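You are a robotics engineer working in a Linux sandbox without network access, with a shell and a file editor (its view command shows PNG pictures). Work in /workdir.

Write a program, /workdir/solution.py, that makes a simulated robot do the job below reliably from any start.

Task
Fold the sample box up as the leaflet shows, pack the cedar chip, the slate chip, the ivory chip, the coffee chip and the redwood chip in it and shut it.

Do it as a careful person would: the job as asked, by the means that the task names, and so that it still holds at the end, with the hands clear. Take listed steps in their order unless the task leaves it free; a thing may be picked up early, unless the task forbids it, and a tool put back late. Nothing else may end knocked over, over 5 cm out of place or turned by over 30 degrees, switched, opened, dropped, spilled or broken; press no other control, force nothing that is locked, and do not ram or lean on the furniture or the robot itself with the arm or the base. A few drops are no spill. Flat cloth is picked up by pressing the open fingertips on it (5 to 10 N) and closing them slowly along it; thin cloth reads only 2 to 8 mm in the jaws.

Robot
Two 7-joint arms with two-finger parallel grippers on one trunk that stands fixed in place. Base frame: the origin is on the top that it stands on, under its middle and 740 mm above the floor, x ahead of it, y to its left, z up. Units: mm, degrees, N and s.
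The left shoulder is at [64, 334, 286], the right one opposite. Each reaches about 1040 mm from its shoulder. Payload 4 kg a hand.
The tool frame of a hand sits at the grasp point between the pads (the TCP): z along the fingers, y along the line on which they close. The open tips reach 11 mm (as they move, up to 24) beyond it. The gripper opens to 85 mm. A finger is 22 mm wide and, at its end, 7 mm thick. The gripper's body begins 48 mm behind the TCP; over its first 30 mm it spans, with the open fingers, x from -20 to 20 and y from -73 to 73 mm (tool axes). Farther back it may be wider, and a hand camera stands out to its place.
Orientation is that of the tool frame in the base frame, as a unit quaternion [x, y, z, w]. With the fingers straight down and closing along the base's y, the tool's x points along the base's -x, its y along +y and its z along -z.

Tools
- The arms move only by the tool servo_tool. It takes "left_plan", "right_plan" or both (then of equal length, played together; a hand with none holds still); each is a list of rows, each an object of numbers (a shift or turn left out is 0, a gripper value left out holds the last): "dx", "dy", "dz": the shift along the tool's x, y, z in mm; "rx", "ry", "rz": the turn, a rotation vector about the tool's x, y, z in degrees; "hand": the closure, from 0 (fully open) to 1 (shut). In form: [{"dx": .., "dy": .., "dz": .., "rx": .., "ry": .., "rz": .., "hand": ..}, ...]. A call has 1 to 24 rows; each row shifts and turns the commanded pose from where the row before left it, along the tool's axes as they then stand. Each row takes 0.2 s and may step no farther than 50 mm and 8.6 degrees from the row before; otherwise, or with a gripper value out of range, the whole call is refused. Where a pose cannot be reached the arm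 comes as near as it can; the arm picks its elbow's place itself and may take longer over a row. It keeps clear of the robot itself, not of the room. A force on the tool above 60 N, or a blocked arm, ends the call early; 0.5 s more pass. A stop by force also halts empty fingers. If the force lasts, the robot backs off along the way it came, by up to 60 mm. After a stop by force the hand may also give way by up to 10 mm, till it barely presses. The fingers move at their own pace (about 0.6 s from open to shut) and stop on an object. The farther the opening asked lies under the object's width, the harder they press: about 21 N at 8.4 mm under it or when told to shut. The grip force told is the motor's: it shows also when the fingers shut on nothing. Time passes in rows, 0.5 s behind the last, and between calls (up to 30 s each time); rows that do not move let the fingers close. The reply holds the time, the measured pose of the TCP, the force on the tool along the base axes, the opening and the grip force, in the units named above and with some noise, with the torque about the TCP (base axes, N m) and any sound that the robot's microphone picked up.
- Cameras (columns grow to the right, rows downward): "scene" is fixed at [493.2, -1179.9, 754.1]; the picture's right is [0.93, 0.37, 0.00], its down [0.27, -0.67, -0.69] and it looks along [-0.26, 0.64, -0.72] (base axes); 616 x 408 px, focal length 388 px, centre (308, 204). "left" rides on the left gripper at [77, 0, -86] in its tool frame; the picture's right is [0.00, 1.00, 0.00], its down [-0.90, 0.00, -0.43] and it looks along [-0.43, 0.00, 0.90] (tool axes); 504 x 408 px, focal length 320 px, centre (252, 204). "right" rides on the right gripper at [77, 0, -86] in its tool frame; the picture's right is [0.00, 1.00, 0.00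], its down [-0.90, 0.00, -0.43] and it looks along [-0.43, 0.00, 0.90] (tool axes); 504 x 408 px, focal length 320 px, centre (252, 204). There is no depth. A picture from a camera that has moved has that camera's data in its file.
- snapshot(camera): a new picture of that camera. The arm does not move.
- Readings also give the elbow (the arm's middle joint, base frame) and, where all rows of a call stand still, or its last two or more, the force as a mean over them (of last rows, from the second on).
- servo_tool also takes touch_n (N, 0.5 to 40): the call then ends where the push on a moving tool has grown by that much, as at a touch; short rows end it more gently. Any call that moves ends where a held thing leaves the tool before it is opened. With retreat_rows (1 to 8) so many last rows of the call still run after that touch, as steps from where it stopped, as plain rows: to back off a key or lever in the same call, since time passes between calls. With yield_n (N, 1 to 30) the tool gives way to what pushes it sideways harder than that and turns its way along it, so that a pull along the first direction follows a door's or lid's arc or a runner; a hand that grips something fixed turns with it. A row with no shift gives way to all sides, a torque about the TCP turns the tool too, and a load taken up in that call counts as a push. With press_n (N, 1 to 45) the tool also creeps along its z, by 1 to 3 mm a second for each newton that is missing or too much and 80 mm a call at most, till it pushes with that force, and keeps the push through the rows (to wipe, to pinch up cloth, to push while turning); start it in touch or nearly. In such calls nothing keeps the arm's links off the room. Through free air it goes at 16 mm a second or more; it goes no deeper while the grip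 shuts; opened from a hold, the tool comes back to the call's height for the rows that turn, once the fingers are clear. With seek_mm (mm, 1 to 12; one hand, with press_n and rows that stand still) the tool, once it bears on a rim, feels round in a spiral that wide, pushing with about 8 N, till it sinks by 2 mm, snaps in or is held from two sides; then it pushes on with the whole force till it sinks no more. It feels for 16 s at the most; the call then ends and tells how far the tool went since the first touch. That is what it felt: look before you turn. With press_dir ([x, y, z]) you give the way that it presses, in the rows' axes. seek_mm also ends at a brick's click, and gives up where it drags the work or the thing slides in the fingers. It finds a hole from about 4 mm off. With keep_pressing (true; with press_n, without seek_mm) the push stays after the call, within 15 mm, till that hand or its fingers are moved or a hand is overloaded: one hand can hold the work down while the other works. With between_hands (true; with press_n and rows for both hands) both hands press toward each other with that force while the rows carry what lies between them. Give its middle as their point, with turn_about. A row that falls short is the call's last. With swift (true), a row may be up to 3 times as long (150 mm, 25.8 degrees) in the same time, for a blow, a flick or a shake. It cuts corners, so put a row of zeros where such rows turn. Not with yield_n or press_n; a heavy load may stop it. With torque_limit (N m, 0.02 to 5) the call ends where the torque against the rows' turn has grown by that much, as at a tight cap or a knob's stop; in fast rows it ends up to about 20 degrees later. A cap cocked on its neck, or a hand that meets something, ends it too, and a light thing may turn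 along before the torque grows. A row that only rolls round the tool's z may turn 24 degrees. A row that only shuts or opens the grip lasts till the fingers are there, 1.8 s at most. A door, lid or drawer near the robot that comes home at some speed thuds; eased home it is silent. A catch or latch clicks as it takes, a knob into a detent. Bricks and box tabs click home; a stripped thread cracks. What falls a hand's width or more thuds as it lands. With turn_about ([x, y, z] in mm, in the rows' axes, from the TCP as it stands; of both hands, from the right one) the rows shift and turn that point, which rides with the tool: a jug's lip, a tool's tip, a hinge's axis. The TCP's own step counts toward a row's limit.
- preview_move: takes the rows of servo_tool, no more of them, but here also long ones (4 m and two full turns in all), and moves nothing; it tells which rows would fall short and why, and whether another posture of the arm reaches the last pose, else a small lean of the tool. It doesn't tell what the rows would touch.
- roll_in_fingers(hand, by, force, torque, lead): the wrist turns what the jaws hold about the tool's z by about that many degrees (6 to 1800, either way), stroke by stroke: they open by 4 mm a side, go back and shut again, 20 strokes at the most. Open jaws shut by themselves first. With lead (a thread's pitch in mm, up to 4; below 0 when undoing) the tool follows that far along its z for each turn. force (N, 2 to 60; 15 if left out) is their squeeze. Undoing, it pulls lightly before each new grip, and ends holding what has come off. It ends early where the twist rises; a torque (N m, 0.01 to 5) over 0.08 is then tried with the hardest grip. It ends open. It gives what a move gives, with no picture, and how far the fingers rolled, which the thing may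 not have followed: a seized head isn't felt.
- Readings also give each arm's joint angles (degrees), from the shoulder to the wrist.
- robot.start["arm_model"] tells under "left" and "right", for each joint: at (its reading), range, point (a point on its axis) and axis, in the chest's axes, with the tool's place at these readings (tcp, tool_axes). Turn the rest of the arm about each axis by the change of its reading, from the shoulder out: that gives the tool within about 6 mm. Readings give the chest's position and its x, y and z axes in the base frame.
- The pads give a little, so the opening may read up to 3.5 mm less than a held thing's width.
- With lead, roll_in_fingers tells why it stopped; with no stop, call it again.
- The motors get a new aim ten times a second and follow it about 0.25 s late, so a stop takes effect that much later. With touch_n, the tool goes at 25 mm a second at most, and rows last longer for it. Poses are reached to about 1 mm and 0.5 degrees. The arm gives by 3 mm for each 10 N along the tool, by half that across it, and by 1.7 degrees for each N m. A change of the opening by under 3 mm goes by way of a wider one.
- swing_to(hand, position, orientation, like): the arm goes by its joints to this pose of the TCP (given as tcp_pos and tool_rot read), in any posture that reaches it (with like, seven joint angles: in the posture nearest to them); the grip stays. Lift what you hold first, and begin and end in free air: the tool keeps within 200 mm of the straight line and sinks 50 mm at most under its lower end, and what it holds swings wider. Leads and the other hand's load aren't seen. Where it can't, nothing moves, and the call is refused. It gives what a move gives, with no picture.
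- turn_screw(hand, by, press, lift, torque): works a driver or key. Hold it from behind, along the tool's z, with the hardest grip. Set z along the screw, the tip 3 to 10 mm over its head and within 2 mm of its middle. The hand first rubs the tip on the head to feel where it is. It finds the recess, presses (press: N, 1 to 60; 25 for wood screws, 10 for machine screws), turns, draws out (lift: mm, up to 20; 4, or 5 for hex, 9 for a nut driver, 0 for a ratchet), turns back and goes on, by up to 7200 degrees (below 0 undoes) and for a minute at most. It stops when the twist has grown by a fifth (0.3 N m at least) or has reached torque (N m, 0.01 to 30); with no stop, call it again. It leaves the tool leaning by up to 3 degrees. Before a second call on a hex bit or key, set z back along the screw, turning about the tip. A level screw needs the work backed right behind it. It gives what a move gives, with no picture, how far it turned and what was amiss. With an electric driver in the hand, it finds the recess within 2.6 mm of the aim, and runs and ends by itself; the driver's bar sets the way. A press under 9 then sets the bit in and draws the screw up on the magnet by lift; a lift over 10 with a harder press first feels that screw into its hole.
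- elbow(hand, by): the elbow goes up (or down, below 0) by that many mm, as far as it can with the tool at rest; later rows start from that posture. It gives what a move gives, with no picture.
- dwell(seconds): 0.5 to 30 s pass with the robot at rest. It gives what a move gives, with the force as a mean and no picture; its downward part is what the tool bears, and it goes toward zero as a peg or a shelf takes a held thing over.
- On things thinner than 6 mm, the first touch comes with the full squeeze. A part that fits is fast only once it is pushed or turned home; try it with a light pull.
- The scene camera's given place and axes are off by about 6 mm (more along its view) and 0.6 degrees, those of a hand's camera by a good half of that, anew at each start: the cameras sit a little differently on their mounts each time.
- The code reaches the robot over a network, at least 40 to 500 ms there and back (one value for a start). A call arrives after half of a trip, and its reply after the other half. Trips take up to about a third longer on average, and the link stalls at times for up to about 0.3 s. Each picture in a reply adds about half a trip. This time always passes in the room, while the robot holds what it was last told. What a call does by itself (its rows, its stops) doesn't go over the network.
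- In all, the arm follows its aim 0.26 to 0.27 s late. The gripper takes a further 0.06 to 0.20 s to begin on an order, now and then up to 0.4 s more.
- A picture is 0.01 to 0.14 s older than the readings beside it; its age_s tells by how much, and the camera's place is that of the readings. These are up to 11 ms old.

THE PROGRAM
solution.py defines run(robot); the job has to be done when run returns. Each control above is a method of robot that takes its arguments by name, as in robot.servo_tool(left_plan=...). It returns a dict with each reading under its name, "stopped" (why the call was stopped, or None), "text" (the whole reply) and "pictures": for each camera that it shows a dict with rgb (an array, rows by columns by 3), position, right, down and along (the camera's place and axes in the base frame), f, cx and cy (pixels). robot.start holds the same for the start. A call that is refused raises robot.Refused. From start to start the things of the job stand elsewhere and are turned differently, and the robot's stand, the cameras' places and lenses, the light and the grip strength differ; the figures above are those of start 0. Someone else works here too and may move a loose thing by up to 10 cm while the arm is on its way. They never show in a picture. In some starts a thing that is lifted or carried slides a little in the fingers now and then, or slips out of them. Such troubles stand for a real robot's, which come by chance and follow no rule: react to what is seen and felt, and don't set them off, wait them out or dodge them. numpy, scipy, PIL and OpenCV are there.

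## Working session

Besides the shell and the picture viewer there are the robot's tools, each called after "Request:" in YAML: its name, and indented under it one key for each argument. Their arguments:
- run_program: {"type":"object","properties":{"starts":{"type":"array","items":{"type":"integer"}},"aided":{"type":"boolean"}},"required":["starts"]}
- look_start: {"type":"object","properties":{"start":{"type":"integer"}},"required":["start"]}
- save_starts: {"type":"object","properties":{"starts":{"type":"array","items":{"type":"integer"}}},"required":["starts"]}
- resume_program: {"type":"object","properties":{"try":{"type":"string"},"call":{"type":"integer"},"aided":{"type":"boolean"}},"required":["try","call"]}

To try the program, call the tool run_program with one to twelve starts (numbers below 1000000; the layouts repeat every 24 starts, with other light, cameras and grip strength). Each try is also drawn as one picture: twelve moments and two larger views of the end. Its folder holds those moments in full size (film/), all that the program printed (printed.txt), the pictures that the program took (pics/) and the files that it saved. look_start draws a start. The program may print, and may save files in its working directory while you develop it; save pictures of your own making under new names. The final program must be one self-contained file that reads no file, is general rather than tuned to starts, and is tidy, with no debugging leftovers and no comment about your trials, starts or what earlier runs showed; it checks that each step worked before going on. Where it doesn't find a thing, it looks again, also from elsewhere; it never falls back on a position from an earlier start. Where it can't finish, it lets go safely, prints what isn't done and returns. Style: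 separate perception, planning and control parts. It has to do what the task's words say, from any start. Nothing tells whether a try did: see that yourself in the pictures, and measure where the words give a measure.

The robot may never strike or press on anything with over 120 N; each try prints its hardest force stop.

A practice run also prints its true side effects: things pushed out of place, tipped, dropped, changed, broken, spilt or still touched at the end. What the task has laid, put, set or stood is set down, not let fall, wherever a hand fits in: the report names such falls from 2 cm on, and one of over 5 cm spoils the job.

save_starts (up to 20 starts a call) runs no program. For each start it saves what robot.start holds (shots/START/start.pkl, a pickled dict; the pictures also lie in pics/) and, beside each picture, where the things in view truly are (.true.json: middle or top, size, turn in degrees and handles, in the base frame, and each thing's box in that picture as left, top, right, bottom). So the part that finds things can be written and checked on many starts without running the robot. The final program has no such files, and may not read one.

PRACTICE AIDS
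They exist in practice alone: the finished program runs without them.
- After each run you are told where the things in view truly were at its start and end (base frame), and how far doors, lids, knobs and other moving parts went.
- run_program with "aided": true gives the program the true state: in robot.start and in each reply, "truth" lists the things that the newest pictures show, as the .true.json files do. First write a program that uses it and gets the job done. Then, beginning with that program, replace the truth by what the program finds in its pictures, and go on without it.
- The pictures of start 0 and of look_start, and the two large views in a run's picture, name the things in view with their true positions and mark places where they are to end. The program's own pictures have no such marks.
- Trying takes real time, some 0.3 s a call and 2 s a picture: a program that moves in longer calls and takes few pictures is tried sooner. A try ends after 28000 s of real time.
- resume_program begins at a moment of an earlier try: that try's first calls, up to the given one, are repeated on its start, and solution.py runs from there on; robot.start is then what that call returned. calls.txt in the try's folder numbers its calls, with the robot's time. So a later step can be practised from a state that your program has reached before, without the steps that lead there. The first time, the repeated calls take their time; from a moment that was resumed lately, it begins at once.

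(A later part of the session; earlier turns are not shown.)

Request:
run_program:
  starts: [0,1,4,6,8,10,12,13,15,17,19,22]
  aided: true

```text
start 0: the program ran to its end; ended at 1603 s after 734 calls; force stops 0; side effects: sample cedar was dropped, not set down; cedar chip was let fall 8 cm into its place; picture: runs/103_start0/film.png
truly, at the start (base frame, mm): sample box middle [281.0, -527.0, 2.0], turned -162.0 degrees; cedar chip middle [75.0, -124.0, 10.0], turned 111.0 degrees; sample box inside top [282.0, -528.0, 3.0], turned -162.0 degrees; slate chip middle [378.0, -195.0, 10.0], turned -8.0 degrees; ivory chip middle [256.0, -277.0, 10.0], turned -79.0 degrees; coffee chip middle [243.0, -176.0, 10.0], turned 18.0 degrees; redwood chip middle [136.0, -235.0, 10.0], turned 88.0 degrees; sample box left back ear middle [444.0, -590.0, 2.0], turned to 0.0 degrees (shut 90.0, open 0.0); sample box left lid wing middle [468.0, -697.0, 2.0], turned to 0.0 degrees (shut 90.0, open 0.0); sample box left side middle [411.0, -485.0, 2.0], turned to 0.0 degrees (shut 90.0, open 0.0); sample box back wall middle [315.0, -632.0, 2.0], turned to -0.0 degrees (shut 90.0, open 0.0); sample box lid middle [348.0, -732.0, 2.0], turned to -0.0 degrees (shut 90.0, open 0.0); sample box left front ear middle [376.0, -378.0, 2.0], turned to -0.0 degrees (shut 90.0, open 0.0); sample box lid flap middle [379.0, -829.0, 2.0], turned to 0.0 degrees (shut 90.0, open 0.0); sample box front wall middle [247.0, -421.0, 2.0], turned to -0.0 degrees (shut 90.0, open 0.0); sample box right back ear middle [186.0, -673.0, 2.0], turned to 0.0 degrees (shut 90.0, open 0.0)
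truly, at the end (base frame, mm): sample box inside top [330.0, -250.0, 3.0], turned -63.0 degrees; sample box lid middle [332.0, -249.0, 48.0], turned to 90.7 degrees (shut 90.0, open 0.0); sample box wall top middle [254.0, -289.0, 50.0], turned to 80.2 degrees (shut 90.0, open 0.0); sample box lid flap middle [263.0, -285.0, 26.0], turned to 96.6 degrees (shut 90.0, open 0.0); sample box inner wall middle [258.0, -288.0, 27.0], turned to 98.8 degrees (shut 90.0, open 0.0); sample box left lid wing middle [281.0, -155.0, 29.0], turned to 87.8 degrees (shut 90.0, open 0.0); sample box front wall middle [251.0, -291.0, 26.0], turned to 89.5 degrees (shut 90.0, open 0.0); sample box back wall middle [405.0, -212.0, 26.0], turned to 90.5 degrees (shut 90.0, open 0.0); sample box left side middle [277.0, -152.0, 26.0], turned to 89.6 degrees (shut 90.0, open 0.0); sample box right lid wing middle [379.0, -346.0, 29.0], turned to 87.8 degrees (shut 90.0, open 0.0); sample box right side middle [380.0, -350.0, 26.0], turned to 89.8 degrees (shut 90.0, open 0.0); green t-shirt middle [242.0, 54.0, 41.0], its own corners (two of the hem, then the upper outer ends) [[378.0, 10.0, 2.0], [242.0, 35.0, 1.0], [328.0, 131.0, 3.0], [312.0, -25.0, 1.0]], the middle of its top edge [102.0, 63.0, 9.0], 13% lying open
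truly, parts that move: sample box left back ear turns from 90 (shut) to 0 (open) degrees: 0 at the start, -31 to 146.7 on the way, 90 at the end; sample box left lid wing turns from 90 (shut) to 0 (open) degrees: 0 at the start, 0 to 104.5 on the way, 87.8 at the end; sample box left side turns from 90 (shut) to 0 (open) degrees: 0 at the start, 0 to 147.4 on the way, 89.6 at the end; sample box back wall turns from 90 (shut) to 0 (open) degrees: -0 at the start, -2.7 to 90.5 on the way, 90.5 at the end; sample box lid turns from 90 (shut) to 0 (open) degrees: -0 at the start, -2.7 to 90.7 on the way, 90.7 at the end; sample box left front ear turns from 90 (shut) to 0 (open) degrees: -0 at the start, -31 to 143.6 on the way, 89.6 at the end; sample box lid flap turns from 90 (shut) to 0 (open) degrees: 0 at the start, 0 to 162.9 on the way, 96.6 at the end; sample box front wall turns from 90 (shut) to 0 (open) degrees: -0 at the start, -0 to 90.3 on the way, 89.5 at the end
DONE
calls 734 cpu 130 fw90 wt80 iw99 bw90 lid91 lf97 rs90 rfe90 rbe90 rlw88 ls90 lfe90 lbe90 llw88

start 1: the program ran to its end; ended at 1975 s after 852 calls; force stops 0; side effects: sample redwood was dropped, not set down; redwood chip was let fall 10 cm into its place; picture: runs/103_start1/film.png
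truly, at the start (base frame, mm): sample box middle [275.0, -756.0, 2.0], turned 161.0 degrees; cedar chip middle [368.0, -376.0, 10.0], turned -52.0 degrees; sample box inside top [274.0, -758.0, 3.0], turned 161.0 degrees; slate chip middle [316.0, -260.0, 10.0], turned 137.0 degrees; ivory chip middle [189.0, -441.0, 10.0], turned -157.0 degrees; coffee chip middle [156.0, -239.0, 10.0], turned 83.0 degrees; redwood chip middle [153.0, -333.0, 10.0], turned -178.0 degrees; leaflet middle [-64.0, -649.0, 133.0], turned 72.0 degrees; sample box right back ear middle [110.0, -815.0, 2.0], turned to 0.0 degrees (shut 90.0, open 0.0); sample box right lid wing middle [84.0, -922.0, 2.0], turned to 0.0 degrees (shut 90.0, open 0.0); sample box right side middle [147.0, -711.0, 2.0], turned to 0.0 degrees (shut 90.0, open 0.0); sample box back wall middle [238.0, -861.0, 2.0], turned to 0.0 degrees (shut 90.0, open 0.0); sample box lid middle [203.0, -960.0, 2.0], turned to 0.0 degrees (shut 90.0, open 0.0); sample box right front ear middle [184.0, -605.0, 2.0], turned to 0.0 degrees (shut 90.0, open 0.0); sample box lid flap middle [170.0, -1056.0, 2.0], turned to -0.0 degrees (shut 90.0, open 0.0); green t-shirt middle [242.0, -46.0, 41.0], its own corners (two of the hem, then the upper outer ends) [[378.0, -90.0, 2.0], [242.0, -65.0, 1.0], [328.0, 31.0, 3.0], [312.0, -125.0, 1.0]], the middle of its top edge [102.0, -37.0, 9.0], 13% lying open
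truly, at the end (base frame, mm): sample box middle [324.0, -395.0, 2.0], turned -62.0 degrees; cedar chip middle [280.0, -357.0, 13.0], turned 119.0 degrees; sample box inside top [325.0, -394.0, 3.0], turned -62.0 degrees; slate chip middle [354.0, -374.0, 13.0], turned -61.0 degrees; ivory chip middle [334.0, -448.0, 32.0], turned -62.0 degrees; coffee chip middle [281.0, -358.0, 32.0], turned -62.0 degrees; redwood chip middle [328.0, -450.0, 13.0], turned 117.0 degrees; sample box lid middle [328.0, -393.0, 48.0], turned to 90.4 degrees (shut 90.0, open 0.0); sample box wall top middle [250.0, -435.0, 50.0], turned to 80.8 degrees (shut 90.0, open 0.0); sample box lid flap middle [258.0, -430.0, 27.0], turned to 95.7 degrees (shut 90.0, open 0.0); sample box inner wall middle [254.0, -433.0, 27.0], turned to 98.2 degrees (shut 90.0, open 0.0); sample box front wall middle [247.0, -436.0, 26.0], turned to 89.5 degrees (shut 90.0, open 0.0); sample box right lid wing middle [376.0, -489.0, 30.0], turned to 87.8 degrees (shut 90.0, open 0.0); sample box back wall middle [400.0, -354.0, 26.0], turned to 90.5 degrees (shut 90.0, open 0.0); sample box left lid wing middle [274.0, -299.0, 30.0], turned to 87.8 degrees (shut 90.0, open 0.0); sample box right side middle [377.0, -493.0, 26.0], turned to 89.9 degrees (shut 90.0, open 0.0)
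truly, parts that move: sample box right back ear turns from 90 (shut) to 0 (open) degrees: 0 at the start, -54 to 151 on the way, 90 at the end; sample box right lid wing turns from 90 (shut) to 0 (open) degrees: 0 at the start, 0 to 106.3 on the way, 87.8 at the end; sample box right side turns from 90 (shut) to 0 (open) degrees: 0 at the start, 0 to 153.3 on the way, 89.9 at the end; sample box back wall turns from 90 (shut) to 0 (open) degrees: 0 at the start, -2.5 to 90.5 on the way, 90.5 at the end; sample box lid turns from 90 (shut) to 0 (open) degrees: 0 at the start, -1.4 to 90.4 on the way, 90.4 at the end; sample box right front ear turns from 90 (shut) to 0 (open) degrees: 0 at the start, -54.1 to 152.4 on the way, 89.6 at the end; sample box lid flap turns from 90 (shut) to 0 (open) degrees: -0 at the start, -0 to 160.5 on the way, 95.7 at the end; sample box front wall turns from 90 (shut) to 0 (open) degrees: -0 at the start, -0 to 90.5 on the way, 89.5 at the end
DONE
calls 852 cpu 221 fw90 wt81 iw98 bw90 lid90 lf96 rs90 rfe90 rbe90 rlw88 ls90 lfe90 lbe90 llw88

start 4: the program ran to its end; ended at 2357 s after 962 calls; force stops 0; side effects: none; picture: runs/103_start4/film.png
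truly, at the start (base frame, mm): sample box middle [141.0, 637.0, 2.0], turned 155.0 degrees; cedar chip middle [166.0, 257.0, 10.0], turned -173.0 degrees; sample box inside top [140.0, 636.0, 3.0], turned 155.0 degrees; slate chip middle [284.0, 257.0, 10.0], turned -13.0 degrees; ivory chip middle [44.0, 221.0, 10.0], turned -70.0 degrees; coffee chip middle [376.0, 313.0, 10.0], turned -179.0 degrees; redwood chip middle [287.0, 351.0, 10.0], turned -73.0 degrees; leaflet middle [480.0, 654.0, 133.0], turned -81.0 degrees; sample box left side middle [264.0, 580.0, 2.0], turned to 0.0 degrees (shut 90.0, open 0.0); green t-shirt middle [158.0, 46.0, 41.0], its own corners (two of the hem, then the upper outer ends) [[21.0, 90.0, 2.0], [158.0, 65.0, 1.0], [72.0, -31.0, 3.0], [88.0, 125.0, 1.0]], the middle of its top edge [298.0, 37.0, 9.0], 13% lying open; sample box left front ear middle [311.0, 682.0, 2.0], turned to -0.0 degrees (shut 90.0, open 0.0); sample box left back ear middle [217.0, 480.0, 2.0], turned to 0.0 degrees (shut 90.0, open 0.0); sample box left lid wing middle [162.0, 385.0, 2.0], turned to 0.0 degrees (shut 90.0, open 0.0); sample box front wall middle [187.0, 738.0, 2.0], turned to -0.0 degrees (shut 90.0, open 0.0)
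truly, at the end (base frame, mm): sample box middle [252.0, 355.0, 2.0], turned 16.0 degrees; cedar chip middle [308.0, 353.0, 13.0], turned 16.0 degrees; sample box inside top [252.0, 357.0, 3.0], turned 16.0 degrees; slate chip middle [240.0, 391.0, 13.0], turned -164.0 degrees; ivory chip middle [209.0, 315.0, 32.0], turned 16.0 degrees; coffee chip middle [307.0, 350.0, 32.0], turned 16.0 degrees; redwood chip middle [207.0, 324.0, 13.0], turned -164.0 degrees; sample box right side middle [359.0, 386.0, 26.0], turned to 89.7 degrees (shut 90.0, open 0.0); sample box right back ear middle [310.0, 459.0, 26.0], turned to 89.2 degrees (shut 90.0, open 0.0); sample box wall top middle [275.0, 275.0, 50.0], turned to 82.5 degrees (shut 90.0, open 0.0); sample box right lid wing middle [323.0, 530.0, 117.0], turned to 60.1 degrees (shut 90.0, open 0.0); sample box inner wall middle [274.0, 279.0, 27.0], turned to 96.6 degrees (shut 90.0, open 0.0); sample box back wall middle [223.0, 455.0, 18.0], turned to 44.0 degrees (shut 90.0, open 0.0); sample box lid middle [208.0, 510.0, 106.0], turned to 17.2 degrees (shut 90.0, open 0.0); sample box lid flap middle [202.0, 530.0, 185.0], turned to 96.2 degrees (shut 90.0, open 0.0); sample box left back ear middle [147.0, 413.0, 26.0], turned to 86.9 degrees (shut 90.0, open 0.0)
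truly, parts that move: sample box left side turns from 90 (shut) to 0 (open) degrees: 0 at the start, 0 to 151 on the way, 89.5 at the end; sample box left front ear turns from 90 (shut) to 0 (open) degrees: -0 at the start, -45.8 to 140.4 on the way, 89.6 at the end; sample box left back ear turns from 90 (shut) to 0 (open) degrees: 0 at the start, -45.8 to 147 on the way, 86.9 at the end; sample box left lid wing turns from 90 (shut) to 0 (open) degrees: 0 at the start, 0 to 104.7 on the way, 60.3 at the end; sample box front wall turns from 90 (shut) to 0 (open) degrees: -0 at the start, -0 to 90.5 on the way, 89.4 at the end; sample box right side turns from 90 (shut) to 0 (open) degrees: 0 at the start, 0 to 147 on the way, 89.7 at the end; sample box back wall turns from 90 (shut) to 0 (open) degrees: -0 at the start, -2.5 to 90.5 on the way, 44 at the end; sample box right back ear turns from 90 (shut) to 0 (open) degrees: 0 at the start, -29.1 to 151.4 on the way, 89.2 at the end
FAIL RuntimeError: too long
calls 961 cpu 260 fw89 wt82 iw97 bw44 lid17 lf96 rs90 rfe90 rbe89 rlw60 ls90 lfe90 lbe87 llw60

start 6: the program ran to its end; ended at 2091 s after 869 calls; force stops 0; side effects: none; picture: runs/103_start6/film.png
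truly, at the start (base frame, mm): sample box middle [204.0, -469.0, 2.0], turned 179.0 degrees; cedar chip middle [364.0, -170.0, 10.0], turned 81.0 degrees; slate chip middle [360.0, -3.0, 10.0], turned -80.0 degrees; ivory chip middle [244.0, -188.0, 10.0], turned 138.0 degrees; coffee chip middle [167.0, -73.0, 10.0], turned 65.0 degrees; redwood chip middle [103.0, -168.0, 10.0], turned 35.0 degrees; sample box left side middle [340.0, -471.0, 2.0], turned to 0.0 degrees (shut 90.0, open 0.0); sample box left front ear middle [341.0, -358.0, 2.0], turned to -0.0 degrees (shut 90.0, open 0.0); sample box left back ear middle [338.0, -581.0, 2.0], turned to 0.0 degrees (shut 90.0, open 0.0); green t-shirt middle [242.0, 154.0, 41.0], its own corners (two of the hem, then the upper outer ends) [[378.0, 110.0, 2.0], [242.0, 135.0, 1.0], [328.0, 231.0, 3.0], [312.0, 75.0, 1.0]], the middle of its top edge [102.0, 163.0, 9.0], 13% lying open; sample box front wall middle [206.0, -358.0, 2.0], turned to -0.0 degrees (shut 90.0, open 0.0); sample box left lid wing middle [327.0, -690.0, 2.0], turned to 0.0 degrees (shut 90.0, open 0.0); sample box back wall middle [203.0, -580.0, 2.0], turned to -0.0 degrees (shut 90.0, open 0.0); sample box wall top middle [206.0, -331.0, 2.0], turned to -0.0 degrees (shut 90.0, open 0.0); sample box inner wall middle [206.0, -304.0, 2.0], turned to -0.0 degrees (shut 90.0, open 0.0); sample box lid middle [201.0, -685.0, 2.0], turned to 0.0 degrees (shut 90.0, open 0.0)
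truly, at the end (base frame, mm): sample box inside top [299.0, -193.0, 3.0], turned -41.0 degrees; sample box lid middle [301.0, -191.0, 48.0], turned to 90.3 degrees (shut 90.0, open 0.0); sample box wall top middle [243.0, -257.0, 50.0], turned to 80.0 degrees (shut 90.0, open 0.0); sample box lid flap middle [249.0, -250.0, 28.0], turned to 96.8 degrees (shut 90.0, open 0.0); sample box inner wall middle [245.0, -254.0, 27.0], turned to 99.0 degrees (shut 90.0, open 0.0); sample box front wall middle [241.0, -259.0, 26.0], turned to 89.5 degrees (shut 90.0, open 0.0); sample box left lid wing middle [218.0, -122.0, 30.0], turned to 87.7 degrees (shut 90.0, open 0.0); sample box back wall middle [355.0, -129.0, 26.0], turned to 90.5 degrees (shut 90.0, open 0.0); sample box right lid wing middle [380.0, -264.0, 30.0], turned to 87.8 degrees (shut 90.0, open 0.0); sample box left side middle [214.0, -120.0, 26.0], turned to 89.2 degrees (shut 90.0, open 0.0); sample box right side middle [382.0, -267.0, 26.0], turned to 89.7 degrees (shut 90.0, open 0.0); green t-shirt middle [242.0, 154.0, 41.0], its own corners (two of the hem, then the upper outer ends) [[378.0, 110.0, 2.0], [242.0, 135.0, 1.0], [328.0, 231.0, 3.0], [312.0, 75.0, 1.0]], the middle of its top edge [102.0, 163.0, 9.0], 13% lying open
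truly, parts that move: sample box left side turns from 90 (shut) to 0 (open) degrees: 0 at the start, 0 to 154 on the way, 89.2 at the end; sample box left front ear turns from 90 (shut) to 0 (open) degrees: -0 at the start, -56.5 to 144.2 on the way, 89.8 at the end; sample box left back ear turns from 90 (shut) to 0 (open) degrees: 0 at the start, -56.5 to 147.7 on the way, 89.5 at the end; sample box front wall turns from 90 (shut) to 0 (open) degrees: -0 at the start, -0 to 90.5 on the way, 89.5 at the end; sample box left lid wing turns from 90 (shut) to 0 (open) degrees: 0 at the start, 0 to 103.5 on the way, 87.7 at the end; sample box back wall turns from 90 (shut) to 0 (open) degrees: -0 at the start, -2.7 to 90.5 on the way, 90.5 at the end; sample box wall top turns from 90 (shut) to 0 (open) degrees: -0 at the start, -0 to 97.8 on the way, 80 at the end; sample box inner wall turns from 90 (shut) to 0 (open) degrees: -0 at the start, -0 to 105.6 on the way, 99 at the end
DONE
calls 869 cpu 151 fw90 wt80 iw99 bw90 lid90 lf97 rs90 rfe90 rbe90 rlw88 ls89 lfe90 lbe90 llw88

start 8: the program ran to its end; ended at 1892 s after 774 calls; force stops 0; side effects: sample coffee was dropped, not set down; coffee chip was let fall 8 cm into its place; picture: runs/103_start8/film.png
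truly, at the start (base frame, mm): sample box middle [198.0, -501.0, 2.0], turned -177.0 degrees; cedar chip middle [219.0, -113.0, 10.0], turned 79.0 degrees; sample box inside top [198.0, -503.0, 3.0], turned -177.0 degrees; slate chip middle [337.0, -223.0, 10.0], turned 142.0 degrees; ivory chip middle [236.0, -248.0, 10.0], turned 103.0 degrees; coffee chip middle [70.0, -91.0, 10.0], turned 115.0 degrees; redwood chip middle [34.0, -206.0, 10.0], turned -101.0 degrees; sample box left side middle [333.0, -494.0, 2.0], turned to 0.0 degrees (shut 90.0, open 0.0); green t-shirt middle [192.0, 104.0, 41.0], its own corners (two of the hem, then the upper outer ends) [[328.0, 60.0, 2.0], [192.0, 86.0, 1.0], [278.0, 181.0, 3.0], [262.0, 25.0, 1.0]], the middle of its top edge [52.0, 113.0, 9.0], 13% lying open; sample box left back ear middle [339.0, -604.0, 2.0], turned to 0.0 degrees (shut 90.0, open 0.0); sample box left front ear middle [327.0, -382.0, 2.0], turned to -0.0 degrees (shut 90.0, open 0.0); sample box left lid wing middle [335.0, -714.0, 2.0], turned to 0.0 degrees (shut 90.0, open 0.0); sample box back wall middle [204.0, -612.0, 2.0], turned to -0.0 degrees (shut 90.0, open 0.0); sample box front wall middle [192.0, -391.0, 2.0], turned to -0.0 degrees (shut 90.0, open 0.0); sample box wall top middle [190.0, -363.0, 2.0], turned to -0.0 degrees (shut 90.0, open 0.0); sample box inner wall middle [189.0, -336.0, 2.0], turned to -0.0 degrees (shut 90.0, open 0.0)
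truly, at the end (base frame, mm): sample box inside top [259.0, -174.0, 3.0], turned -100.0 degrees; sample box lid middle [262.0, -174.0, 48.0], turned to 90.5 degrees (shut 90.0, open 0.0); sample box wall top middle [175.0, -160.0, 50.0], turned to 80.3 degrees (shut 90.0, open 0.0); sample box lid flap middle [184.0, -161.0, 27.0], turned to 94.8 degrees (shut 90.0, open 0.0); sample box inner wall middle [179.0, -160.0, 27.0], turned to 98.7 degrees (shut 90.0, open 0.0); sample box front wall middle [172.0, -159.0, 26.0], turned to 89.5 degrees (shut 90.0, open 0.0); sample box left lid wing middle [277.0, -68.0, 29.0], turned to 87.7 degrees (shut 90.0, open 0.0); sample box back wall middle [343.0, -188.0, 26.0], turned to 90.5 degrees (shut 90.0, open 0.0); sample box left side middle [276.0, -63.0, 26.0], turned to 89.3 degrees (shut 90.0, open 0.0); sample box right lid wing middle [241.0, -280.0, 29.0], turned to 87.8 degrees (shut 90.0, open 0.0); sample box right side middle [239.0, -284.0, 26.0], turned to 89.6 degrees (shut 90.0, open 0.0); green t-shirt middle [192.0, 104.0, 41.0], its own corners (two of the hem, then the upper outer ends) [[328.0, 60.0, 2.0], [192.0, 86.0, 1.0], [278.0, 181.0, 3.0], [262.0, 25.0, 1.0]], the middle of its top edge [52.0, 113.0, 9.0], 13% lying open
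truly, parts that move: sample box left side turns from 90 (shut) to 0 (open) degrees: 0 at the start, 0 to 153.3 on the way, 89.3 at the end; sample box left back ear turns from 90 (shut) to 0 (open) degrees: 0 at the start, -54.3 to 148.2 on the way, 90 at the end; sample box left front ear turns from 90 (shut) to 0 (open) degrees: -0 at the start, -54.3 to 155 on the way, 89.6 at the end; sample box left lid wing turns from 90 (shut) to 0 (open) degrees: 0 at the start, 0 to 103.2 on the way, 87.7 at the end; sample box back wall turns from 90 (shut) to 0 (open) degrees: -0 at the start, -2.6 to 90.5 on the way, 90.5 at the end; sample box front wall turns from 90 (shut) to 0 (open) degrees: -0 at the start, -0 to 90 on the way, 89.5 at the end; sample box wall top turns from 90 (shut) to 0 (open) degrees: -0 at the start, -0 to 97.9 on the way, 80.3 at the end; sample box inner wall turns from 90 (shut) to 0 (open) degrees: -0 at the start, -0 to 108.8 on the way, 98.7 at the end
DONE
calls 774 cpu 142 fw90 wt80 iw99 bw90 lid90 lf95 rs90 rfe90 rbe90 rlw88 ls89 lfe90 lbe90 llw88

start 10: the program ran to its end; ended at 2281 s after 962 calls; force stops 0; side effects: sample box front is still touched; sample box lid is still touched; picture: runs/103_start10/film.png
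truly, at the start (base frame, mm): sample box middle [207.0, -497.0, 2.0], turned -169.0 degrees; cedar chip middle [214.0, -222.0, 10.0], turned 60.0 degrees; sample box inside top [207.0, -499.0, 3.0], turned -169.0 degrees; slate chip middle [334.0, -216.0, 10.0], turned -110.0 degrees; ivory chip middle [301.0, -40.0, 10.0], turned -85.0 degrees; coffee chip middle [103.0, -129.0, 10.0], turned -49.0 degrees; sample box left back ear middle [361.0, -579.0, 2.0], turned to 0.0 degrees (shut 90.0, open 0.0); sample box left side middle [340.0, -471.0, 2.0], turned to 0.0 degrees (shut 90.0, open 0.0); sample box left lid wing middle [372.0, -688.0, 2.0], turned to 0.0 degrees (shut 90.0, open 0.0); sample box left front ear middle [318.0, -361.0, 2.0], turned to -0.0 degrees (shut 90.0, open 0.0); sample box back wall middle [228.0, -606.0, 2.0], turned to -0.0 degrees (shut 90.0, open 0.0); sample box lid middle [248.0, -709.0, 2.0], turned to 0.0 degrees (shut 90.0, open 0.0); sample box lid flap middle [268.0, -808.0, 2.0], turned to 0.0 degrees (shut 90.0, open 0.0); sample box front wall middle [185.0, -388.0, 2.0], turned to -0.0 degrees (shut 90.0, open 0.0); sample box wall top middle [180.0, -361.0, 2.0], turned to -0.0 degrees (shut 90.0, open 0.0); green t-shirt middle [192.0, 104.0, 41.0], its own corners (two of the hem, then the upper outer ends) [[328.0, 60.0, 2.0], [192.0, 86.0, 1.0], [278.0, 181.0, 3.0], [262.0, 25.0, 1.0]], the middle of its top edge [52.0, 113.0, 9.0], 13% lying open
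truly, at the end (base frame, mm): cedar chip middle [323.0, -536.0, 32.0], turned -168.0 degrees; sample box lid flap middle [269.0, -534.0, 161.0], turned to 95.3 degrees (shut 90.0, open 0.0); sample box lid middle [283.0, -599.0, 112.0], turned to 39.0 degrees (shut 90.0, open 0.0); sample box left lid wing middle [394.0, -561.0, 105.0], turned to 59.5 degrees (shut 90.0, open 0.0); sample box right lid wing middle [166.0, -608.0, 105.0], turned to 60.0 degrees (shut 90.0, open 0.0); sample box back wall middle [293.0, -650.0, 26.0], turned to 90.5 degrees (shut 90.0, open 0.0); leaflet middle [-146.0, -547.0, 133.0], turned 91.0 degrees
truly, parts that move: sample box left back ear turns from 90 (shut) to 0 (open) degrees: 0 at the start, -27.9 to 149.7 on the way, 90 at the end; sample box left side turns from 90 (shut) to 0 (open) degrees: 0 at the start, 0 to 146.7 on the way, 90.3 at the end; sample box left lid wing turns from 90 (shut) to 0 (open) degrees: 0 at the start, 0 to 103.6 on the way, 59.5 at the end; sample box left front ear turns from 90 (shut) to 0 (open) degrees: -0 at the start, -27.9 to 142 on the way, 89.6 at the end; sample box back wall turns from 90 (shut) to 0 (open) degrees: -0 at the start, -2.4 to 90.5 on the way, 90.5 at the end; sample box lid turns from 90 (shut) to 0 (open) degrees: 0 at the start, -2.7 to 39 on the way, 39 at the end; sample box lid flap turns from 90 (shut) to 0 (open) degrees: 0 at the start, 0 to 158.8 on the way, 95.3 at the end; sample box front wall turns from 90 (shut) to 0 (open) degrees: -0 at the start, -0 to 90.6 on the way, 89.5 at the end
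FAIL RuntimeError: too long
calls 961 cpu 196 fw90 wt82 iw97 bw90 lid39 lf95 rs90 rfe90 rbe84 rlw60 ls90 lfe90 lbe90 llw60

start 12: the program ran to its end; ended at 2204 s after 962 calls; force stops 0; side effects: sample coffee was dropped, not set down; coffee chip was let fall 10 cm into its place; picture: runs/103_start12/film.png
truly, at the start (base frame, mm): sample box middle [233.0, -523.0, 2.0], turned 157.0 degrees; cedar chip middle [290.0, -267.0, 10.0], turned -171.0 degrees; sample box inside top [232.0, -524.0, 3.0], turned 157.0 degrees; slate chip middle [339.0, -144.0, 10.0], turned 18.0 degrees; ivory chip middle [48.0, -206.0, 10.0], turned -40.0 degrees; coffee chip middle [133.0, -61.0, 10.0], turned 140.0 degrees; redwood chip middle [202.0, -183.0, 10.0], turned 118.0 degrees; sample box left side middle [357.0, -577.0, 2.0], turned to 0.0 degrees (shut 90.0, open 0.0); sample box left front ear middle [402.0, -474.0, 2.0], turned to -0.0 degrees (shut 90.0, open 0.0); sample box left back ear middle [313.0, -678.0, 2.0], turned to 0.0 degrees (shut 90.0, open 0.0); green t-shirt middle [192.0, 104.0, 41.0], its own corners (two of the hem, then the upper outer ends) [[328.0, 60.0, 2.0], [192.0, 86.0, 1.0], [278.0, 181.0, 3.0], [262.0, 25.0, 1.0]], the middle of its top edge [52.0, 113.0, 9.0], 13% lying open; sample box front wall middle [277.0, -421.0, 2.0], turned to -0.0 degrees (shut 90.0, open 0.0); sample box wall top middle [287.0, -396.0, 2.0], turned to -0.0 degrees (shut 90.0, open 0.0); sample box inner wall middle [298.0, -371.0, 2.0], turned to -0.0 degrees (shut 90.0, open 0.0); sample box back wall middle [189.0, -625.0, 2.0], turned to -0.0 degrees (shut 90.0, open 0.0); sample box left lid wing middle [261.0, -774.0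, 2.0], turned to 0.0 degrees (shut 90.0, open 0.0)
truly, at the end (base frame, mm): sample box middle [222.0, -607.0, 2.0], turned -77.0 degrees; cedar chip middle [256.0, -599.0, 13.0], turned -79.0 degrees; sample box inside top [224.0, -606.0, 3.0], turned -77.0 degrees; slate chip middle [216.0, -660.0, 13.0], turned 102.0 degrees; ivory chip middle [206.0, -660.0, 32.0], turned 104.0 degrees; coffee chip middle [269.0, -537.0, 26.0], turned -167.0 degrees; redwood chip middle [192.0, -560.0, 13.0], turned -77.0 degrees; sample box left side middle [197.0, -498.0, 26.0], turned to 89.3 degrees (shut 90.0, open 0.0); sample box left lid wing middle [391.0, -449.0, 74.0], turned to 60.1 degrees (shut 90.0, open 0.0); sample box left back ear middle [287.0, -505.0, 26.0], turned to 84.3 degrees (shut 90.0, open 0.0); sample box left front ear middle [123.0, -545.0, 26.0], turned to 89.6 degrees (shut 90.0, open 0.0); green t-shirt middle [192.0, 104.0, 41.0], its own corners (two of the hem, then the upper outer ends) [[328.0, 60.0, 2.0], [192.0, 86.0, 1.0], [278.0, 181.0, 3.0], [262.0, 25.0, 1.0]], the middle of its top edge [52.0, 113.0, 9.0], 13% lying open; sample box wall top middle [141.0, -625.0, 50.0], turned to 81.7 degrees (shut 90.0, open 0.0); sample box inner wall middle [145.0, -624.0, 27.0], turned to 97.3 degrees (shut 90.0, open 0.0); sample box front wall middle [138.0, -626.0, 26.0], turned to 89.5 degrees (shut 90.0, open 0.0); sample box lid middle [421.0, -562.0, 58.0], turned to -0.7 degrees (shut 90.0, open 0.0)
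truly, parts that move: sample box left side turns from 90 (shut) to 0 (open) degrees: 0 at the start, 0 to 146.7 on the way, 89.3 at the end; sample box left front ear turns from 90 (shut) to 0 (open) degrees: -0 at the start, -27.9 to 141.8 on the way, 89.6 at the end; sample box left back ear turns from 90 (shut) to 0 (open) degrees: 0 at the start, -27.9 to 152.2 on the way, 84.3 at the end; sample box front wall turns from 90 (shut) to 0 (open) degrees: -0 at the start, -0 to 89.9 on the way, 89.5 at the end; sample box wall top turns from 90 (shut) to 0 (open) degrees: -0 at the start, -0 to 97.7 on the way, 81.7 at the end; sample box inner wall turns from 90 (shut) to 0 (open) degrees: -0 at the start, -0 to 107.5 on the way, 97.3 at the end; sample box back wall turns from 90 (shut) to 0 (open) degrees: -0 at the start, -2.4 to 65.7 on the way, 26.1 at the end; sample box left lid wing turns from 90 (shut) to 0 (open) degrees: 0 at the start, 0 to 105 on the way, 60.1 at the end
FAIL RuntimeError: too long
calls 961 cpu 192 fw90 wt82 iw97 bw26 lf92 rs90 rfe90 rbe87 rlw59 ls89 lfe90 lbe84 llw60

start 13: the program ran to its end; ended at 2305 s after 962 calls; force stops 0; side effects: none; picture: runs/103_start13/film.png
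truly, at the start (base frame, mm): sample box middle [278.0, -432.0, 2.0], turned -169.0 degrees; cedar chip middle [312.0, -31.0, 10.0], turned -117.0 degrees; sample box inside top [279.0, -433.0, 3.0], turned -169.0 degrees; slate chip middle [384.0, -128.0, 10.0], turned 121.0 degrees; ivory chip middle [188.0, -202.0, 10.0], turned 22.0 degrees; coffee chip middle [84.0, -143.0, 10.0], turned 170.0 degrees; redwood chip middle [197.0, -37.0, 10.0], turned -122.0 degrees; sample box left lid wing middle [442.0, -624.0, 2.0], turned to 0.0 degrees (shut 90.0, open 0.0); sample box left back ear middle [432.0, -515.0, 2.0], turned to 0.0 degrees (shut 90.0, open 0.0); sample box left side middle [412.0, -407.0, 2.0], turned to 0.0 degrees (shut 90.0, open 0.0); sample box lid middle [318.0, -644.0, 2.0], turned to 0.0 degrees (shut 90.0, open 0.0); sample box back wall middle [299.0, -541.0, 2.0], turned to -0.0 degrees (shut 90.0, open 0.0); sample box lid flap middle [336.0, -744.0, 2.0], turned to 0.0 degrees (shut 90.0, open 0.0); sample box left front ear middle [391.0, -296.0, 2.0], turned to -0.0 degrees (shut 90.0, open 0.0); sample box right lid wing middle [195.0, -670.0, 2.0], turned to 0.0 degrees (shut 90.0, open 0.0); sample box right back ear middle [165.0, -565.0, 2.0], turned to 0.0 degrees (shut 90.0, open 0.0)
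truly, at the end (base frame, mm): sample box middle [336.0, -509.0, 2.0], turned -54.0 degrees; cedar chip middle [289.0, -478.0, 13.0], turned 127.0 degrees; sample box inside top [338.0, -508.0, 3.0], turned -54.0 degrees; slate chip middle [367.0, -487.0, 13.0], turned -51.0 degrees; ivory chip middle [347.0, -560.0, 32.0], turned 125.0 degrees; coffee chip middle [282.0, -483.0, 32.0], turned 128.0 degrees; redwood chip middle [349.0, -561.0, 13.0], turned 126.0 degrees; sample box lid flap middle [479.0, -404.0, 187.0], turned to 95.4 degrees (shut 90.0, open 0.0); sample box right lid wing middle [522.0, -516.0, 118.0], turned to 60.0 degrees (shut 90.0, open 0.0); sample box left lid wing middle [384.0, -329.0, 118.0], turned to 59.6 degrees (shut 90.0, open 0.0); sample box lid middle [464.0, -415.0, 108.0], turned to 18.8 degrees (shut 90.0, open 0.0); sample box right back ear middle [455.0, -526.0, 25.0], turned to 86.7 degrees (shut 90.0, open 0.0); sample box back wall middle [420.0, -447.0, 18.0], turned to 44.1 degrees (shut 90.0, open 0.0); sample box left back ear middle [354.0, -391.0, 26.0], turned to 88.3 degrees (shut 90.0, open 0.0); sample box right side middle [403.0, -598.0, 26.0], turned to 90.0 degrees (shut 90.0, open 0.0); sample box left side middle [270.0, -419.0, 26.0], turned to 89.9 degrees (shut 90.0, open 0.0)
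truly, parts that move: sample box left lid wing turns from 90 (shut) to 0 (open) degrees: 0 at the start, 0 to 104.6 on the way, 59.6 at the end; sample box left back ear turns from 90 (shut) to 0 (open) degrees: 0 at the start, -42.1 to 149.3 on the way, 88.3 at the end; sample box left side turns from 90 (shut) to 0 (open) degrees: 0 at the start, 0 to 150 on the way, 89.9 at the end; sample box lid turns from 90 (shut) to 0 (open) degrees: 0 at the start, -3.2 to 38.9 on the way, 18.8 at the end; sample box back wall turns from 90 (shut) to 0 (open) degrees: -0 at the start, -2.3 to 90.5 on the way, 44.1 at the end; sample box lid flap turns from 90 (shut) to 0 (open) degrees: 0 at the start, 0 to 159.2 on the way, 95.4 at the end; sample box left front ear turns from 90 (shut) to 0 (open) degrees: -0 at the start, -42.2 to 144.1 on the way, 89.6 at the end; sample box right lid wing turns from 90 (shut) to 0 (open) degrees: 0 at the start, 0 to 105.1 on the way, 60 at the end
FAIL RuntimeError: too long
calls 961 cpu 174 fw90 wt80 iw99 bw44 lid19 lf95 rs90 rfe90 rbe87 rlw60 ls90 lfe90 lbe88 llw60

start 15: the program ran to its end; ended at 2449 s after 962 calls; force stops 0; side effects: sample redwood was dropped, not set down; redwood chip was let fall 7 cm into its place; picture: runs/103_start15/film.png
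truly, at the start (base frame, mm): sample box middle [158.0, -625.0, 2.0], turned -172.0 degrees; cedar chip middle [369.0, -511.0, 10.0], turned 74.0 degrees; sample box inside top [159.0, -626.0, 3.0], turned -172.0 degrees; slate chip middle [281.0, -382.0, 10.0], turned 86.0 degrees; ivory chip middle [182.0, -377.0, 10.0], turned 124.0 degrees; coffee chip middle [313.0, -238.0, 10.0], turned 85.0 degrees; redwood chip middle [180.0, -265.0, 10.0], turned 167.0 degrees; sample box left side middle [293.0, -607.0, 2.0], turned to 0.0 degrees (shut 90.0, open 0.0); sample box left front ear middle [278.0, -496.0, 2.0], turned to -0.0 degrees (shut 90.0, open 0.0); sample box left back ear middle [307.0, -716.0, 2.0], turned to 0.0 degrees (shut 90.0, open 0.0); sample box left lid wing middle [312.0, -826.0, 2.0], turned to 0.0 degrees (shut 90.0, open 0.0); sample box front wall middle [144.0, -515.0, 2.0], turned to -0.0 degrees (shut 90.0, open 0.0); sample box wall top middle [140.0, -488.0, 2.0], turned to -0.0 degrees (shut 90.0, open 0.0); sample box back wall middle [173.0, -735.0, 2.0], turned to -0.0 degrees (shut 90.0, open 0.0); green t-shirt middle [242.0, -46.0, 41.0], its own corners (two of the hem, then the upper outer ends) [[378.0, -90.0, 2.0], [242.0, -64.0, 1.0], [328.0, 31.0, 3.0], [312.0, -125.0, 1.0]], the middle of its top edge [102.0, -37.0, 9.0], 13% lying open; sample box inner wall middle [137.0, -461.0, 2.0], turned to -0.0 degrees (shut 90.0, open 0.0)
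truly, at the end (base frame, mm): sample box middle [168.0, -644.0, 2.0], turned -129.0 degrees; cedar chip middle [123.0, -673.0, 13.0], turned 51.0 degrees; sample box inside top [170.0, -645.0, 3.0], turned -129.0 degrees; slate chip middle [197.0, -660.0, 13.0], turned 54.0 degrees; ivory chip middle [128.0, -676.0, 32.0], turned 57.0 degrees; coffee chip middle [193.0, -585.0, 13.0], turned 48.0 degrees; redwood chip middle [218.0, -556.0, 26.0], turned -129.0 degrees; green t-shirt middle [242.0, -46.0, 41.0], its own corners (two of the hem, then the upper outer ends) [[378.0, -90.0, 2.0], [242.0, -64.0, 1.0], [328.0, 31.0, 3.0], [312.0, -125.0, 1.0]], the middle of its top edge [102.0, -37.0, 9.0], 13% lying open
truly, parts that move: sample box left side turns from 90 (shut) to 0 (open) degrees: 0 at the start, 0 to 146.8 on the way, 91.6 at the end; sample box left front ear turns from 90 (shut) to 0 (open) degrees: -0 at the start, -28.1 to 142.9 on the way, 89.6 at the end; sample box left back ear turns from 90 (shut) to 0 (open) degrees: 0 at the start, -28.1 to 148.6 on the way, 87.4 at the end; sample box left lid wing turns from 90 (shut) to 0 (open) degrees: 0 at the start, 0 to 104.6 on the way, 60.4 at the end; sample box front wall turns from 90 (shut) to 0 (open) degrees: -0 at the start, -0 to 90.6 on the way, 89.5 at the end; sample box wall top turns from 90 (shut) to 0 (open) degrees: -0 at the start, -0 to 98.2 on the way, 81.5 at the end; sample box back wall turns from 90 (shut) to 0 (open) degrees: -0 at the start, -2.4 to 66 on the way, 26.8 at the end; sample box inner wall turns from 90 (shut) to 0 (open) degrees: -0 at the start, -0 to 108.3 on the way, 97.6 at the end
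FAIL RuntimeError: too long
calls 961 cpu 298 fw90 wt82 iw98 bw27 lf95 rs90 rfe90 rbe84 rlw60 ls92 lfe90 lbe87 llw60

start 17: the program ran to its end; ended at 2294 s after 957 calls; force stops 0; side effects: none; picture: runs/103_start17/film.png
truly, at the start (base frame, mm): sample box middle [171.0, 545.0, 2.0], turned 33.0 degrees; cedar chip middle [132.0, 233.0, 10.0], turned 179.0 degrees; sample box inside top [170.0, 547.0, 3.0], turned 33.0 degrees; slate chip middle [5.0, 139.0, 10.0], turned 111.0 degrees; ivory chip middle [285.0, 213.0, 10.0], turned -100.0 degrees; coffee chip middle [147.0, 70.0, 10.0], turned 117.0 degrees; redwood chip middle [281.0, 84.0, 10.0], turned 153.0 degrees; leaflet middle [490.0, 461.0, 133.0], turned -96.0 degrees; sample box right front ear middle [346.0, 524.0, 2.0], turned to -0.0 degrees (shut 90.0, open 0.0); sample box right side middle [285.0, 619.0, 2.0], turned to 0.0 degrees (shut 90.0, open 0.0); sample box right back ear middle [225.0, 711.0, 2.0], turned to 0.0 degrees (shut 90.0, open 0.0); sample box front wall middle [231.0, 452.0, 2.0], turned to -0.0 degrees (shut 90.0, open 0.0); green t-shirt middle [158.0, -154.0, 41.0], its own corners (two of the hem, then the upper outer ends) [[22.0, -110.0, 2.0], [158.0, -136.0, 1.0], [72.0, -231.0, 3.0], [88.0, -75.0, 1.0]], the middle of its top edge [298.0, -163.0, 9.0], 13% lying open; sample box wall top middle [246.0, 429.0, 2.0], turned to 0.0 degrees (shut 90.0, open 0.0); sample box inner wall middle [261.0, 407.0, 2.0], turned to 0.0 degrees (shut 90.0, open 0.0); sample box back wall middle [111.0, 638.0, 2.0], turned to 0.0 degrees (shut 90.0, open 0.0)
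truly, at the end (base frame, mm): sample box middle [239.0, 179.0, 2.0], turned -130.0 degrees; cedar chip middle [190.0, 155.0, 13.0], turned -128.0 degrees; sample box inside top [240.0, 178.0, 3.0], turned -130.0 degrees; slate chip middle [258.0, 231.0, 32.0], turned -130.0 degrees; ivory chip middle [189.0, 155.0, 32.0], turned 50.0 degrees; coffee chip middle [268.0, 156.0, 13.0], turned 51.0 degrees; redwood chip middle [260.0, 234.0, 13.0], turned 49.0 degrees; sample box lid middle [242.0, 176.0, 48.0], turned to 90.4 degrees (shut 90.0, open 0.0); sample box wall top middle [175.0, 233.0, 50.0], turned to 81.3 degrees (shut 90.0, open 0.0); sample box lid flap middle [181.0, 228.0, 27.0], turned to 93.7 degrees (shut 90.0, open 0.0); sample box inner wall middle [178.0, 231.0, 27.0], turned to 97.8 degrees (shut 90.0, open 0.0); sample box front wall middle [172.0, 235.0, 26.0], turned to 89.5 degrees (shut 90.0, open 0.0); sample box right lid wing middle [170.0, 96.0, 30.0], turned to 87.7 degrees (shut 90.0, open 0.0); sample box back wall middle [305.0, 123.0, 26.0], turned to 90.5 degrees (shut 90.0, open 0.0); sample box left lid wing middle [309.0, 260.0, 30.0], turned to 87.8 degrees (shut 90.0, open 0.0); sample box right side middle [166.0, 94.0, 26.0], turned to 89.3 degrees (shut 90.0, open 0.0)
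truly, parts that move: sample box right front ear turns from 90 (shut) to 0 (open) degrees: -0 at the start, -43.1 to 145.8 on the way, 89.6 at the end; sample box right side turns from 90 (shut) to 0 (open) degrees: 0 at the start, 0 to 150.3 on the way, 89.3 at the end; sample box right back ear turns from 90 (shut) to 0 (open) degrees: 0 at the start, -43.1 to 151.6 on the way, 89.6 at the end; sample box front wall turns from 90 (shut) to 0 (open) degrees: -0 at the start, -0 to 89.9 on the way, 89.5 at the end; sample box wall top turns from 90 (shut) to 0 (open) degrees: 0 at the start, 0 to 97.6 on the way, 81.3 at the end; sample box inner wall turns from 90 (shut) to 0 (open) degrees: 0 at the start, 0 to 104.4 on the way, 97.8 at the end; sample box back wall turns from 90 (shut) to 0 (open) degrees: 0 at the start, -2.4 to 90.5 on the way, 90.5 at the end; sample box left side turns from 90 (shut) to 0 (open) degrees: 0 at the start, 0 to 153 on the way, 89.8 at the end
DONE
calls 957 cpu 213 fw90 wt81 iw98 bw90 lid90 lf94 rs89 rfe90 rbe90 rlw88 ls90 lfe90 lbe90 llw88

start 19: the program ran to its end; ended at 2362 s after 935 calls; force stops 0; side effects: none; picture: runs/103_start19/film.png
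truly, at the start (base frame, mm): sample box middle [254.0, -521.0, 2.0], turned -175.0 degrees; cedar chip middle [336.0, -250.0, 10.0], turned 133.0 degrees; sample box inside top [254.0, -523.0, 3.0], turned -175.0 degrees; slate chip middle [414.0, -157.0, 10.0], turned 1.0 degrees; ivory chip middle [133.0, -109.0, 10.0], turned -110.0 degrees; coffee chip middle [274.0, -149.0, 10.0], turned -157.0 degrees; redwood chip middle [122.0, -242.0, 10.0], turned 107.0 degrees; sample box left side middle [389.0, -510.0, 2.0], turned to 0.0 degrees (shut 90.0, open 0.0); sample box left back ear middle [398.0, -620.0, 2.0], turned to 0.0 degrees (shut 90.0, open 0.0); sample box left front ear middle [380.0, -398.0, 2.0], turned to -0.0 degrees (shut 90.0, open 0.0); sample box left lid wing middle [397.0, -729.0, 2.0], turned to 0.0 degrees (shut 90.0, open 0.0); green t-shirt middle [242.0, 54.0, 41.0], its own corners (two of the hem, then the upper outer ends) [[378.0, 10.0, 2.0], [242.0, 35.0, 1.0], [328.0, 131.0, 3.0], [312.0, -25.0, 1.0]], the middle of its top edge [102.0, 63.0, 9.0], 13% lying open; sample box back wall middle [263.0, -631.0, 2.0], turned to -0.0 degrees (shut 90.0, open 0.0); sample box front wall middle [245.0, -411.0, 2.0], turned to -0.0 degrees (shut 90.0, open 0.0); sample box lid middle [272.0, -737.0, 2.0], turned to 0.0 degrees (shut 90.0, open 0.0); sample box wall top middle [243.0, -383.0, 2.0], turned to -0.0 degrees (shut 90.0, open 0.0)
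truly, at the end (base frame, mm): sample box middle [234.0, -405.0, 2.0], turned -76.0 degrees; cedar chip middle [203.0, -359.0, 13.0], turned -75.0 degrees; sample box inside top [236.0, -405.0, 3.0], turned -76.0 degrees; slate chip middle [271.0, -396.0, 13.0], turned 104.0 degrees; ivory chip middle [231.0, -460.0, 32.0], turned 105.0 degrees; coffee chip middle [232.0, -460.0, 13.0], turned 104.0 degrees; redwood chip middle [90.0, -340.0, 10.0], turned 107.0 degrees; green t-shirt middle [242.0, 54.0, 41.0], its own corners (two of the hem, then the upper outer ends) [[378.0, 10.0, 2.0], [242.0, 35.0, 1.0], [328.0, 131.0, 3.0], [312.0, -25.0, 1.0]], the middle of its top edge [102.0, 63.0, 9.0], 13% lying open; sample box left lid wing middle [402.0, -243.0, 69.0], turned to 59.5 degrees (shut 90.0, open 0.0); sample box wall top middle [154.0, -425.0, 50.0], turned to 80.3 degrees (shut 90.0, open 0.0); sample box left side middle [207.0, -297.0, 26.0], turned to 90.2 degrees (shut 90.0, open 0.0); sample box inner wall middle [157.0, -424.0, 27.0], turned to 98.7 degrees (shut 90.0, open 0.0); sample box left back ear middle [295.0, -303.0, 25.0], turned to 88.9 degrees (shut 90.0, open 0.0); sample box lid flap middle [497.0, -339.0, 103.0], turned to 96.8 degrees (shut 90.0, open 0.0)
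truly, parts that move: sample box left side turns from 90 (shut) to 0 (open) degrees: 0 at the start, 0 to 147.3 on the way, 90.2 at the end; sample box left back ear turns from 90 (shut) to 0 (open) degrees: 0 at the start, -30.2 to 152 on the way, 88.9 at the end; sample box left front ear turns from 90 (shut) to 0 (open) degrees: -0 at the start, -30.3 to 145.7 on the way, 89.6 at the end; sample box left lid wing turns from 90 (shut) to 0 (open) degrees: 0 at the start, 0 to 104.1 on the way, 59.5 at the end; sample box back wall turns from 90 (shut) to 0 (open) degrees: -0 at the start, -2.3 to 65.7 on the way, 24.3 at the end; sample box front wall turns from 90 (shut) to 0 (open) degrees: -0 at the start, -0 to 89.8 on the way, 89.5 at the end; sample box lid turns from 90 (shut) to 0 (open) degrees: 0 at the start, -1.4 to 2.5 on the way, -1.1 at the end; sample box wall top turns from 90 (shut) to 0 (open) degrees: -0 at the start, -0 to 97.7 on the way, 80.3 at the end
FAIL <run_path>.Trouble: only 4 chips are in the box
calls 935 cpu 224 fw90 wt80 iw99 bw24 lf97 rs90 rfe90 rbe84 rlw60 ls90 lfe90 lbe89 llw60

start 22: the program ran to its end; ended at 1635 s after 768 calls; force stops 0; side effects: sample redwood was dropped, not set down; redwood chip was let fall 9 cm into its place; picture: runs/103_start22/film.png
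truly, at the start (base frame, mm): sample box middle [581.0, -249.0, 2.0], turned -167.0 degrees; cedar chip middle [143.0, -159.0, 10.0], turned 21.0 degrees; sample box inside top [582.0, -251.0, 3.0], turned -167.0 degrees; slate chip middle [407.0, 106.0, 10.0], turned 13.0 degrees; ivory chip middle [317.0, -210.0, 10.0], turned 143.0 degrees; coffee chip middle [295.0, -42.0, 10.0], turned 17.0 degrees; redwood chip middle [429.0, -11.0, 10.0], turned -131.0 degrees; sample box right lid wing middle [506.0, -491.0, 2.0], turned to 0.0 degrees (shut 90.0, open 0.0); sample box right back ear middle [473.0, -386.0, 2.0], turned to 0.0 degrees (shut 90.0, open 0.0); leaflet middle [290.0, -567.0, 133.0], turned 137.0 degrees; sample box lid middle [628.0, -460.0, 2.0], turned to 0.0 degrees (shut 90.0, open 0.0); sample box back wall middle [605.0, -357.0, 2.0], turned to -0.0 degrees (shut 90.0, open 0.0); sample box lid flap middle [650.0, -559.0, 2.0], turned to 0.0 degrees (shut 90.0, open 0.0); sample box inner wall middle [545.0, -88.0, 2.0], turned to -0.0 degrees (shut 90.0, open 0.0); sample box right side middle [449.0, -279.0, 2.0], turned to 0.0 degrees (shut 90.0, open 0.0); sample box wall top middle [551.0, -114.0, 2.0], turned to -0.0 degrees (shut 90.0, open 0.0)
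truly, at the end (base frame, mm): sample box inside top [325.0, -165.0, 3.0], turned -30.0 degrees; leaflet middle [290.0, -567.0, 133.0], turned 137.0 degrees; sample box lid middle [326.0, -162.0, 48.0], turned to 90.6 degrees (shut 90.0, open 0.0); sample box wall top middle [283.0, -239.0, 50.0], turned to 77.3 degrees (shut 90.0, open 0.0); sample box lid flap middle [287.0, -231.0, 27.0], turned to 95.4 degrees (shut 90.0, open 0.0); sample box inner wall middle [285.0, -236.0, 27.0], turned to 101.6 degrees (shut 90.0, open 0.0); sample box front wall middle [281.0, -242.0, 26.0], turned to 89.6 degrees (shut 90.0, open 0.0); sample box left lid wing middle [231.0, -112.0, 29.0], turned to 87.8 degrees (shut 90.0, open 0.0); sample box back wall middle [366.0, -91.0, 26.0], turned to 90.5 degrees (shut 90.0, open 0.0); sample box left side middle [227.0, -111.0, 26.0], turned to 89.6 degrees (shut 90.0, open 0.0); sample box right lid wing middle [418.0, -218.0, 29.0], turned to 87.8 degrees (shut 90.0, open 0.0); sample box right side middle [421.0, -221.0, 26.0], turned to 89.8 degrees (shut 90.0, open 0.0); green t-shirt middle [133.0, 138.0, 41.0], its own corners (two of the hem, then the upper outer ends) [[260.0, 204.0, 2.0], [146.0, 125.0, 1.0], [139.0, 254.0, 3.0], [238.0, 132.0, 1.0]], the middle of its top edge [27.0, 46.0, 9.0], 13% lying open
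truly, parts that move: sample box right lid wing turns from 90 (shut) to 0 (open) degrees: 0 at the start, 0 to 103.8 on the way, 87.8 at the end; sample box right back ear turns from 90 (shut) to 0 (open) degrees: 0 at the start, -27.2 to 149.5 on the way, 89.5 at the end; sample box lid turns from 90 (shut) to 0 (open) degrees: 0 at the start, -2.2 to 90.6 on the way, 90.6 at the end; sample box back wall turns from 90 (shut) to 0 (open) degrees: -0 at the start, -2.4 to 90.5 on the way, 90.5 at the end; sample box lid flap turns from 90 (shut) to 0 (open) degrees: 0 at the start, 0 to 159.9 on the way, 95.4 at the end; sample box inner wall turns from 90 (shut) to 0 (open) degrees: -0 at the start, -0 to 109.3 on the way, 101.6 at the end; sample box right side turns from 90 (shut) to 0 (open) degrees: 0 at the start, 0 to 145.9 on the way, 89.8 at the end; sample box wall top turns from 90 (shut) to 0 (open) degrees: -0 at the start, -0 to 98.4 on the way, 77.3 at the end
DONE
calls 768 cpu 122 fw90 wt77 iw102 bw90 lid91 lf95 rs90 rfe90 rbe90 rlw88 ls90 lfe90 lbe90 llw88
```

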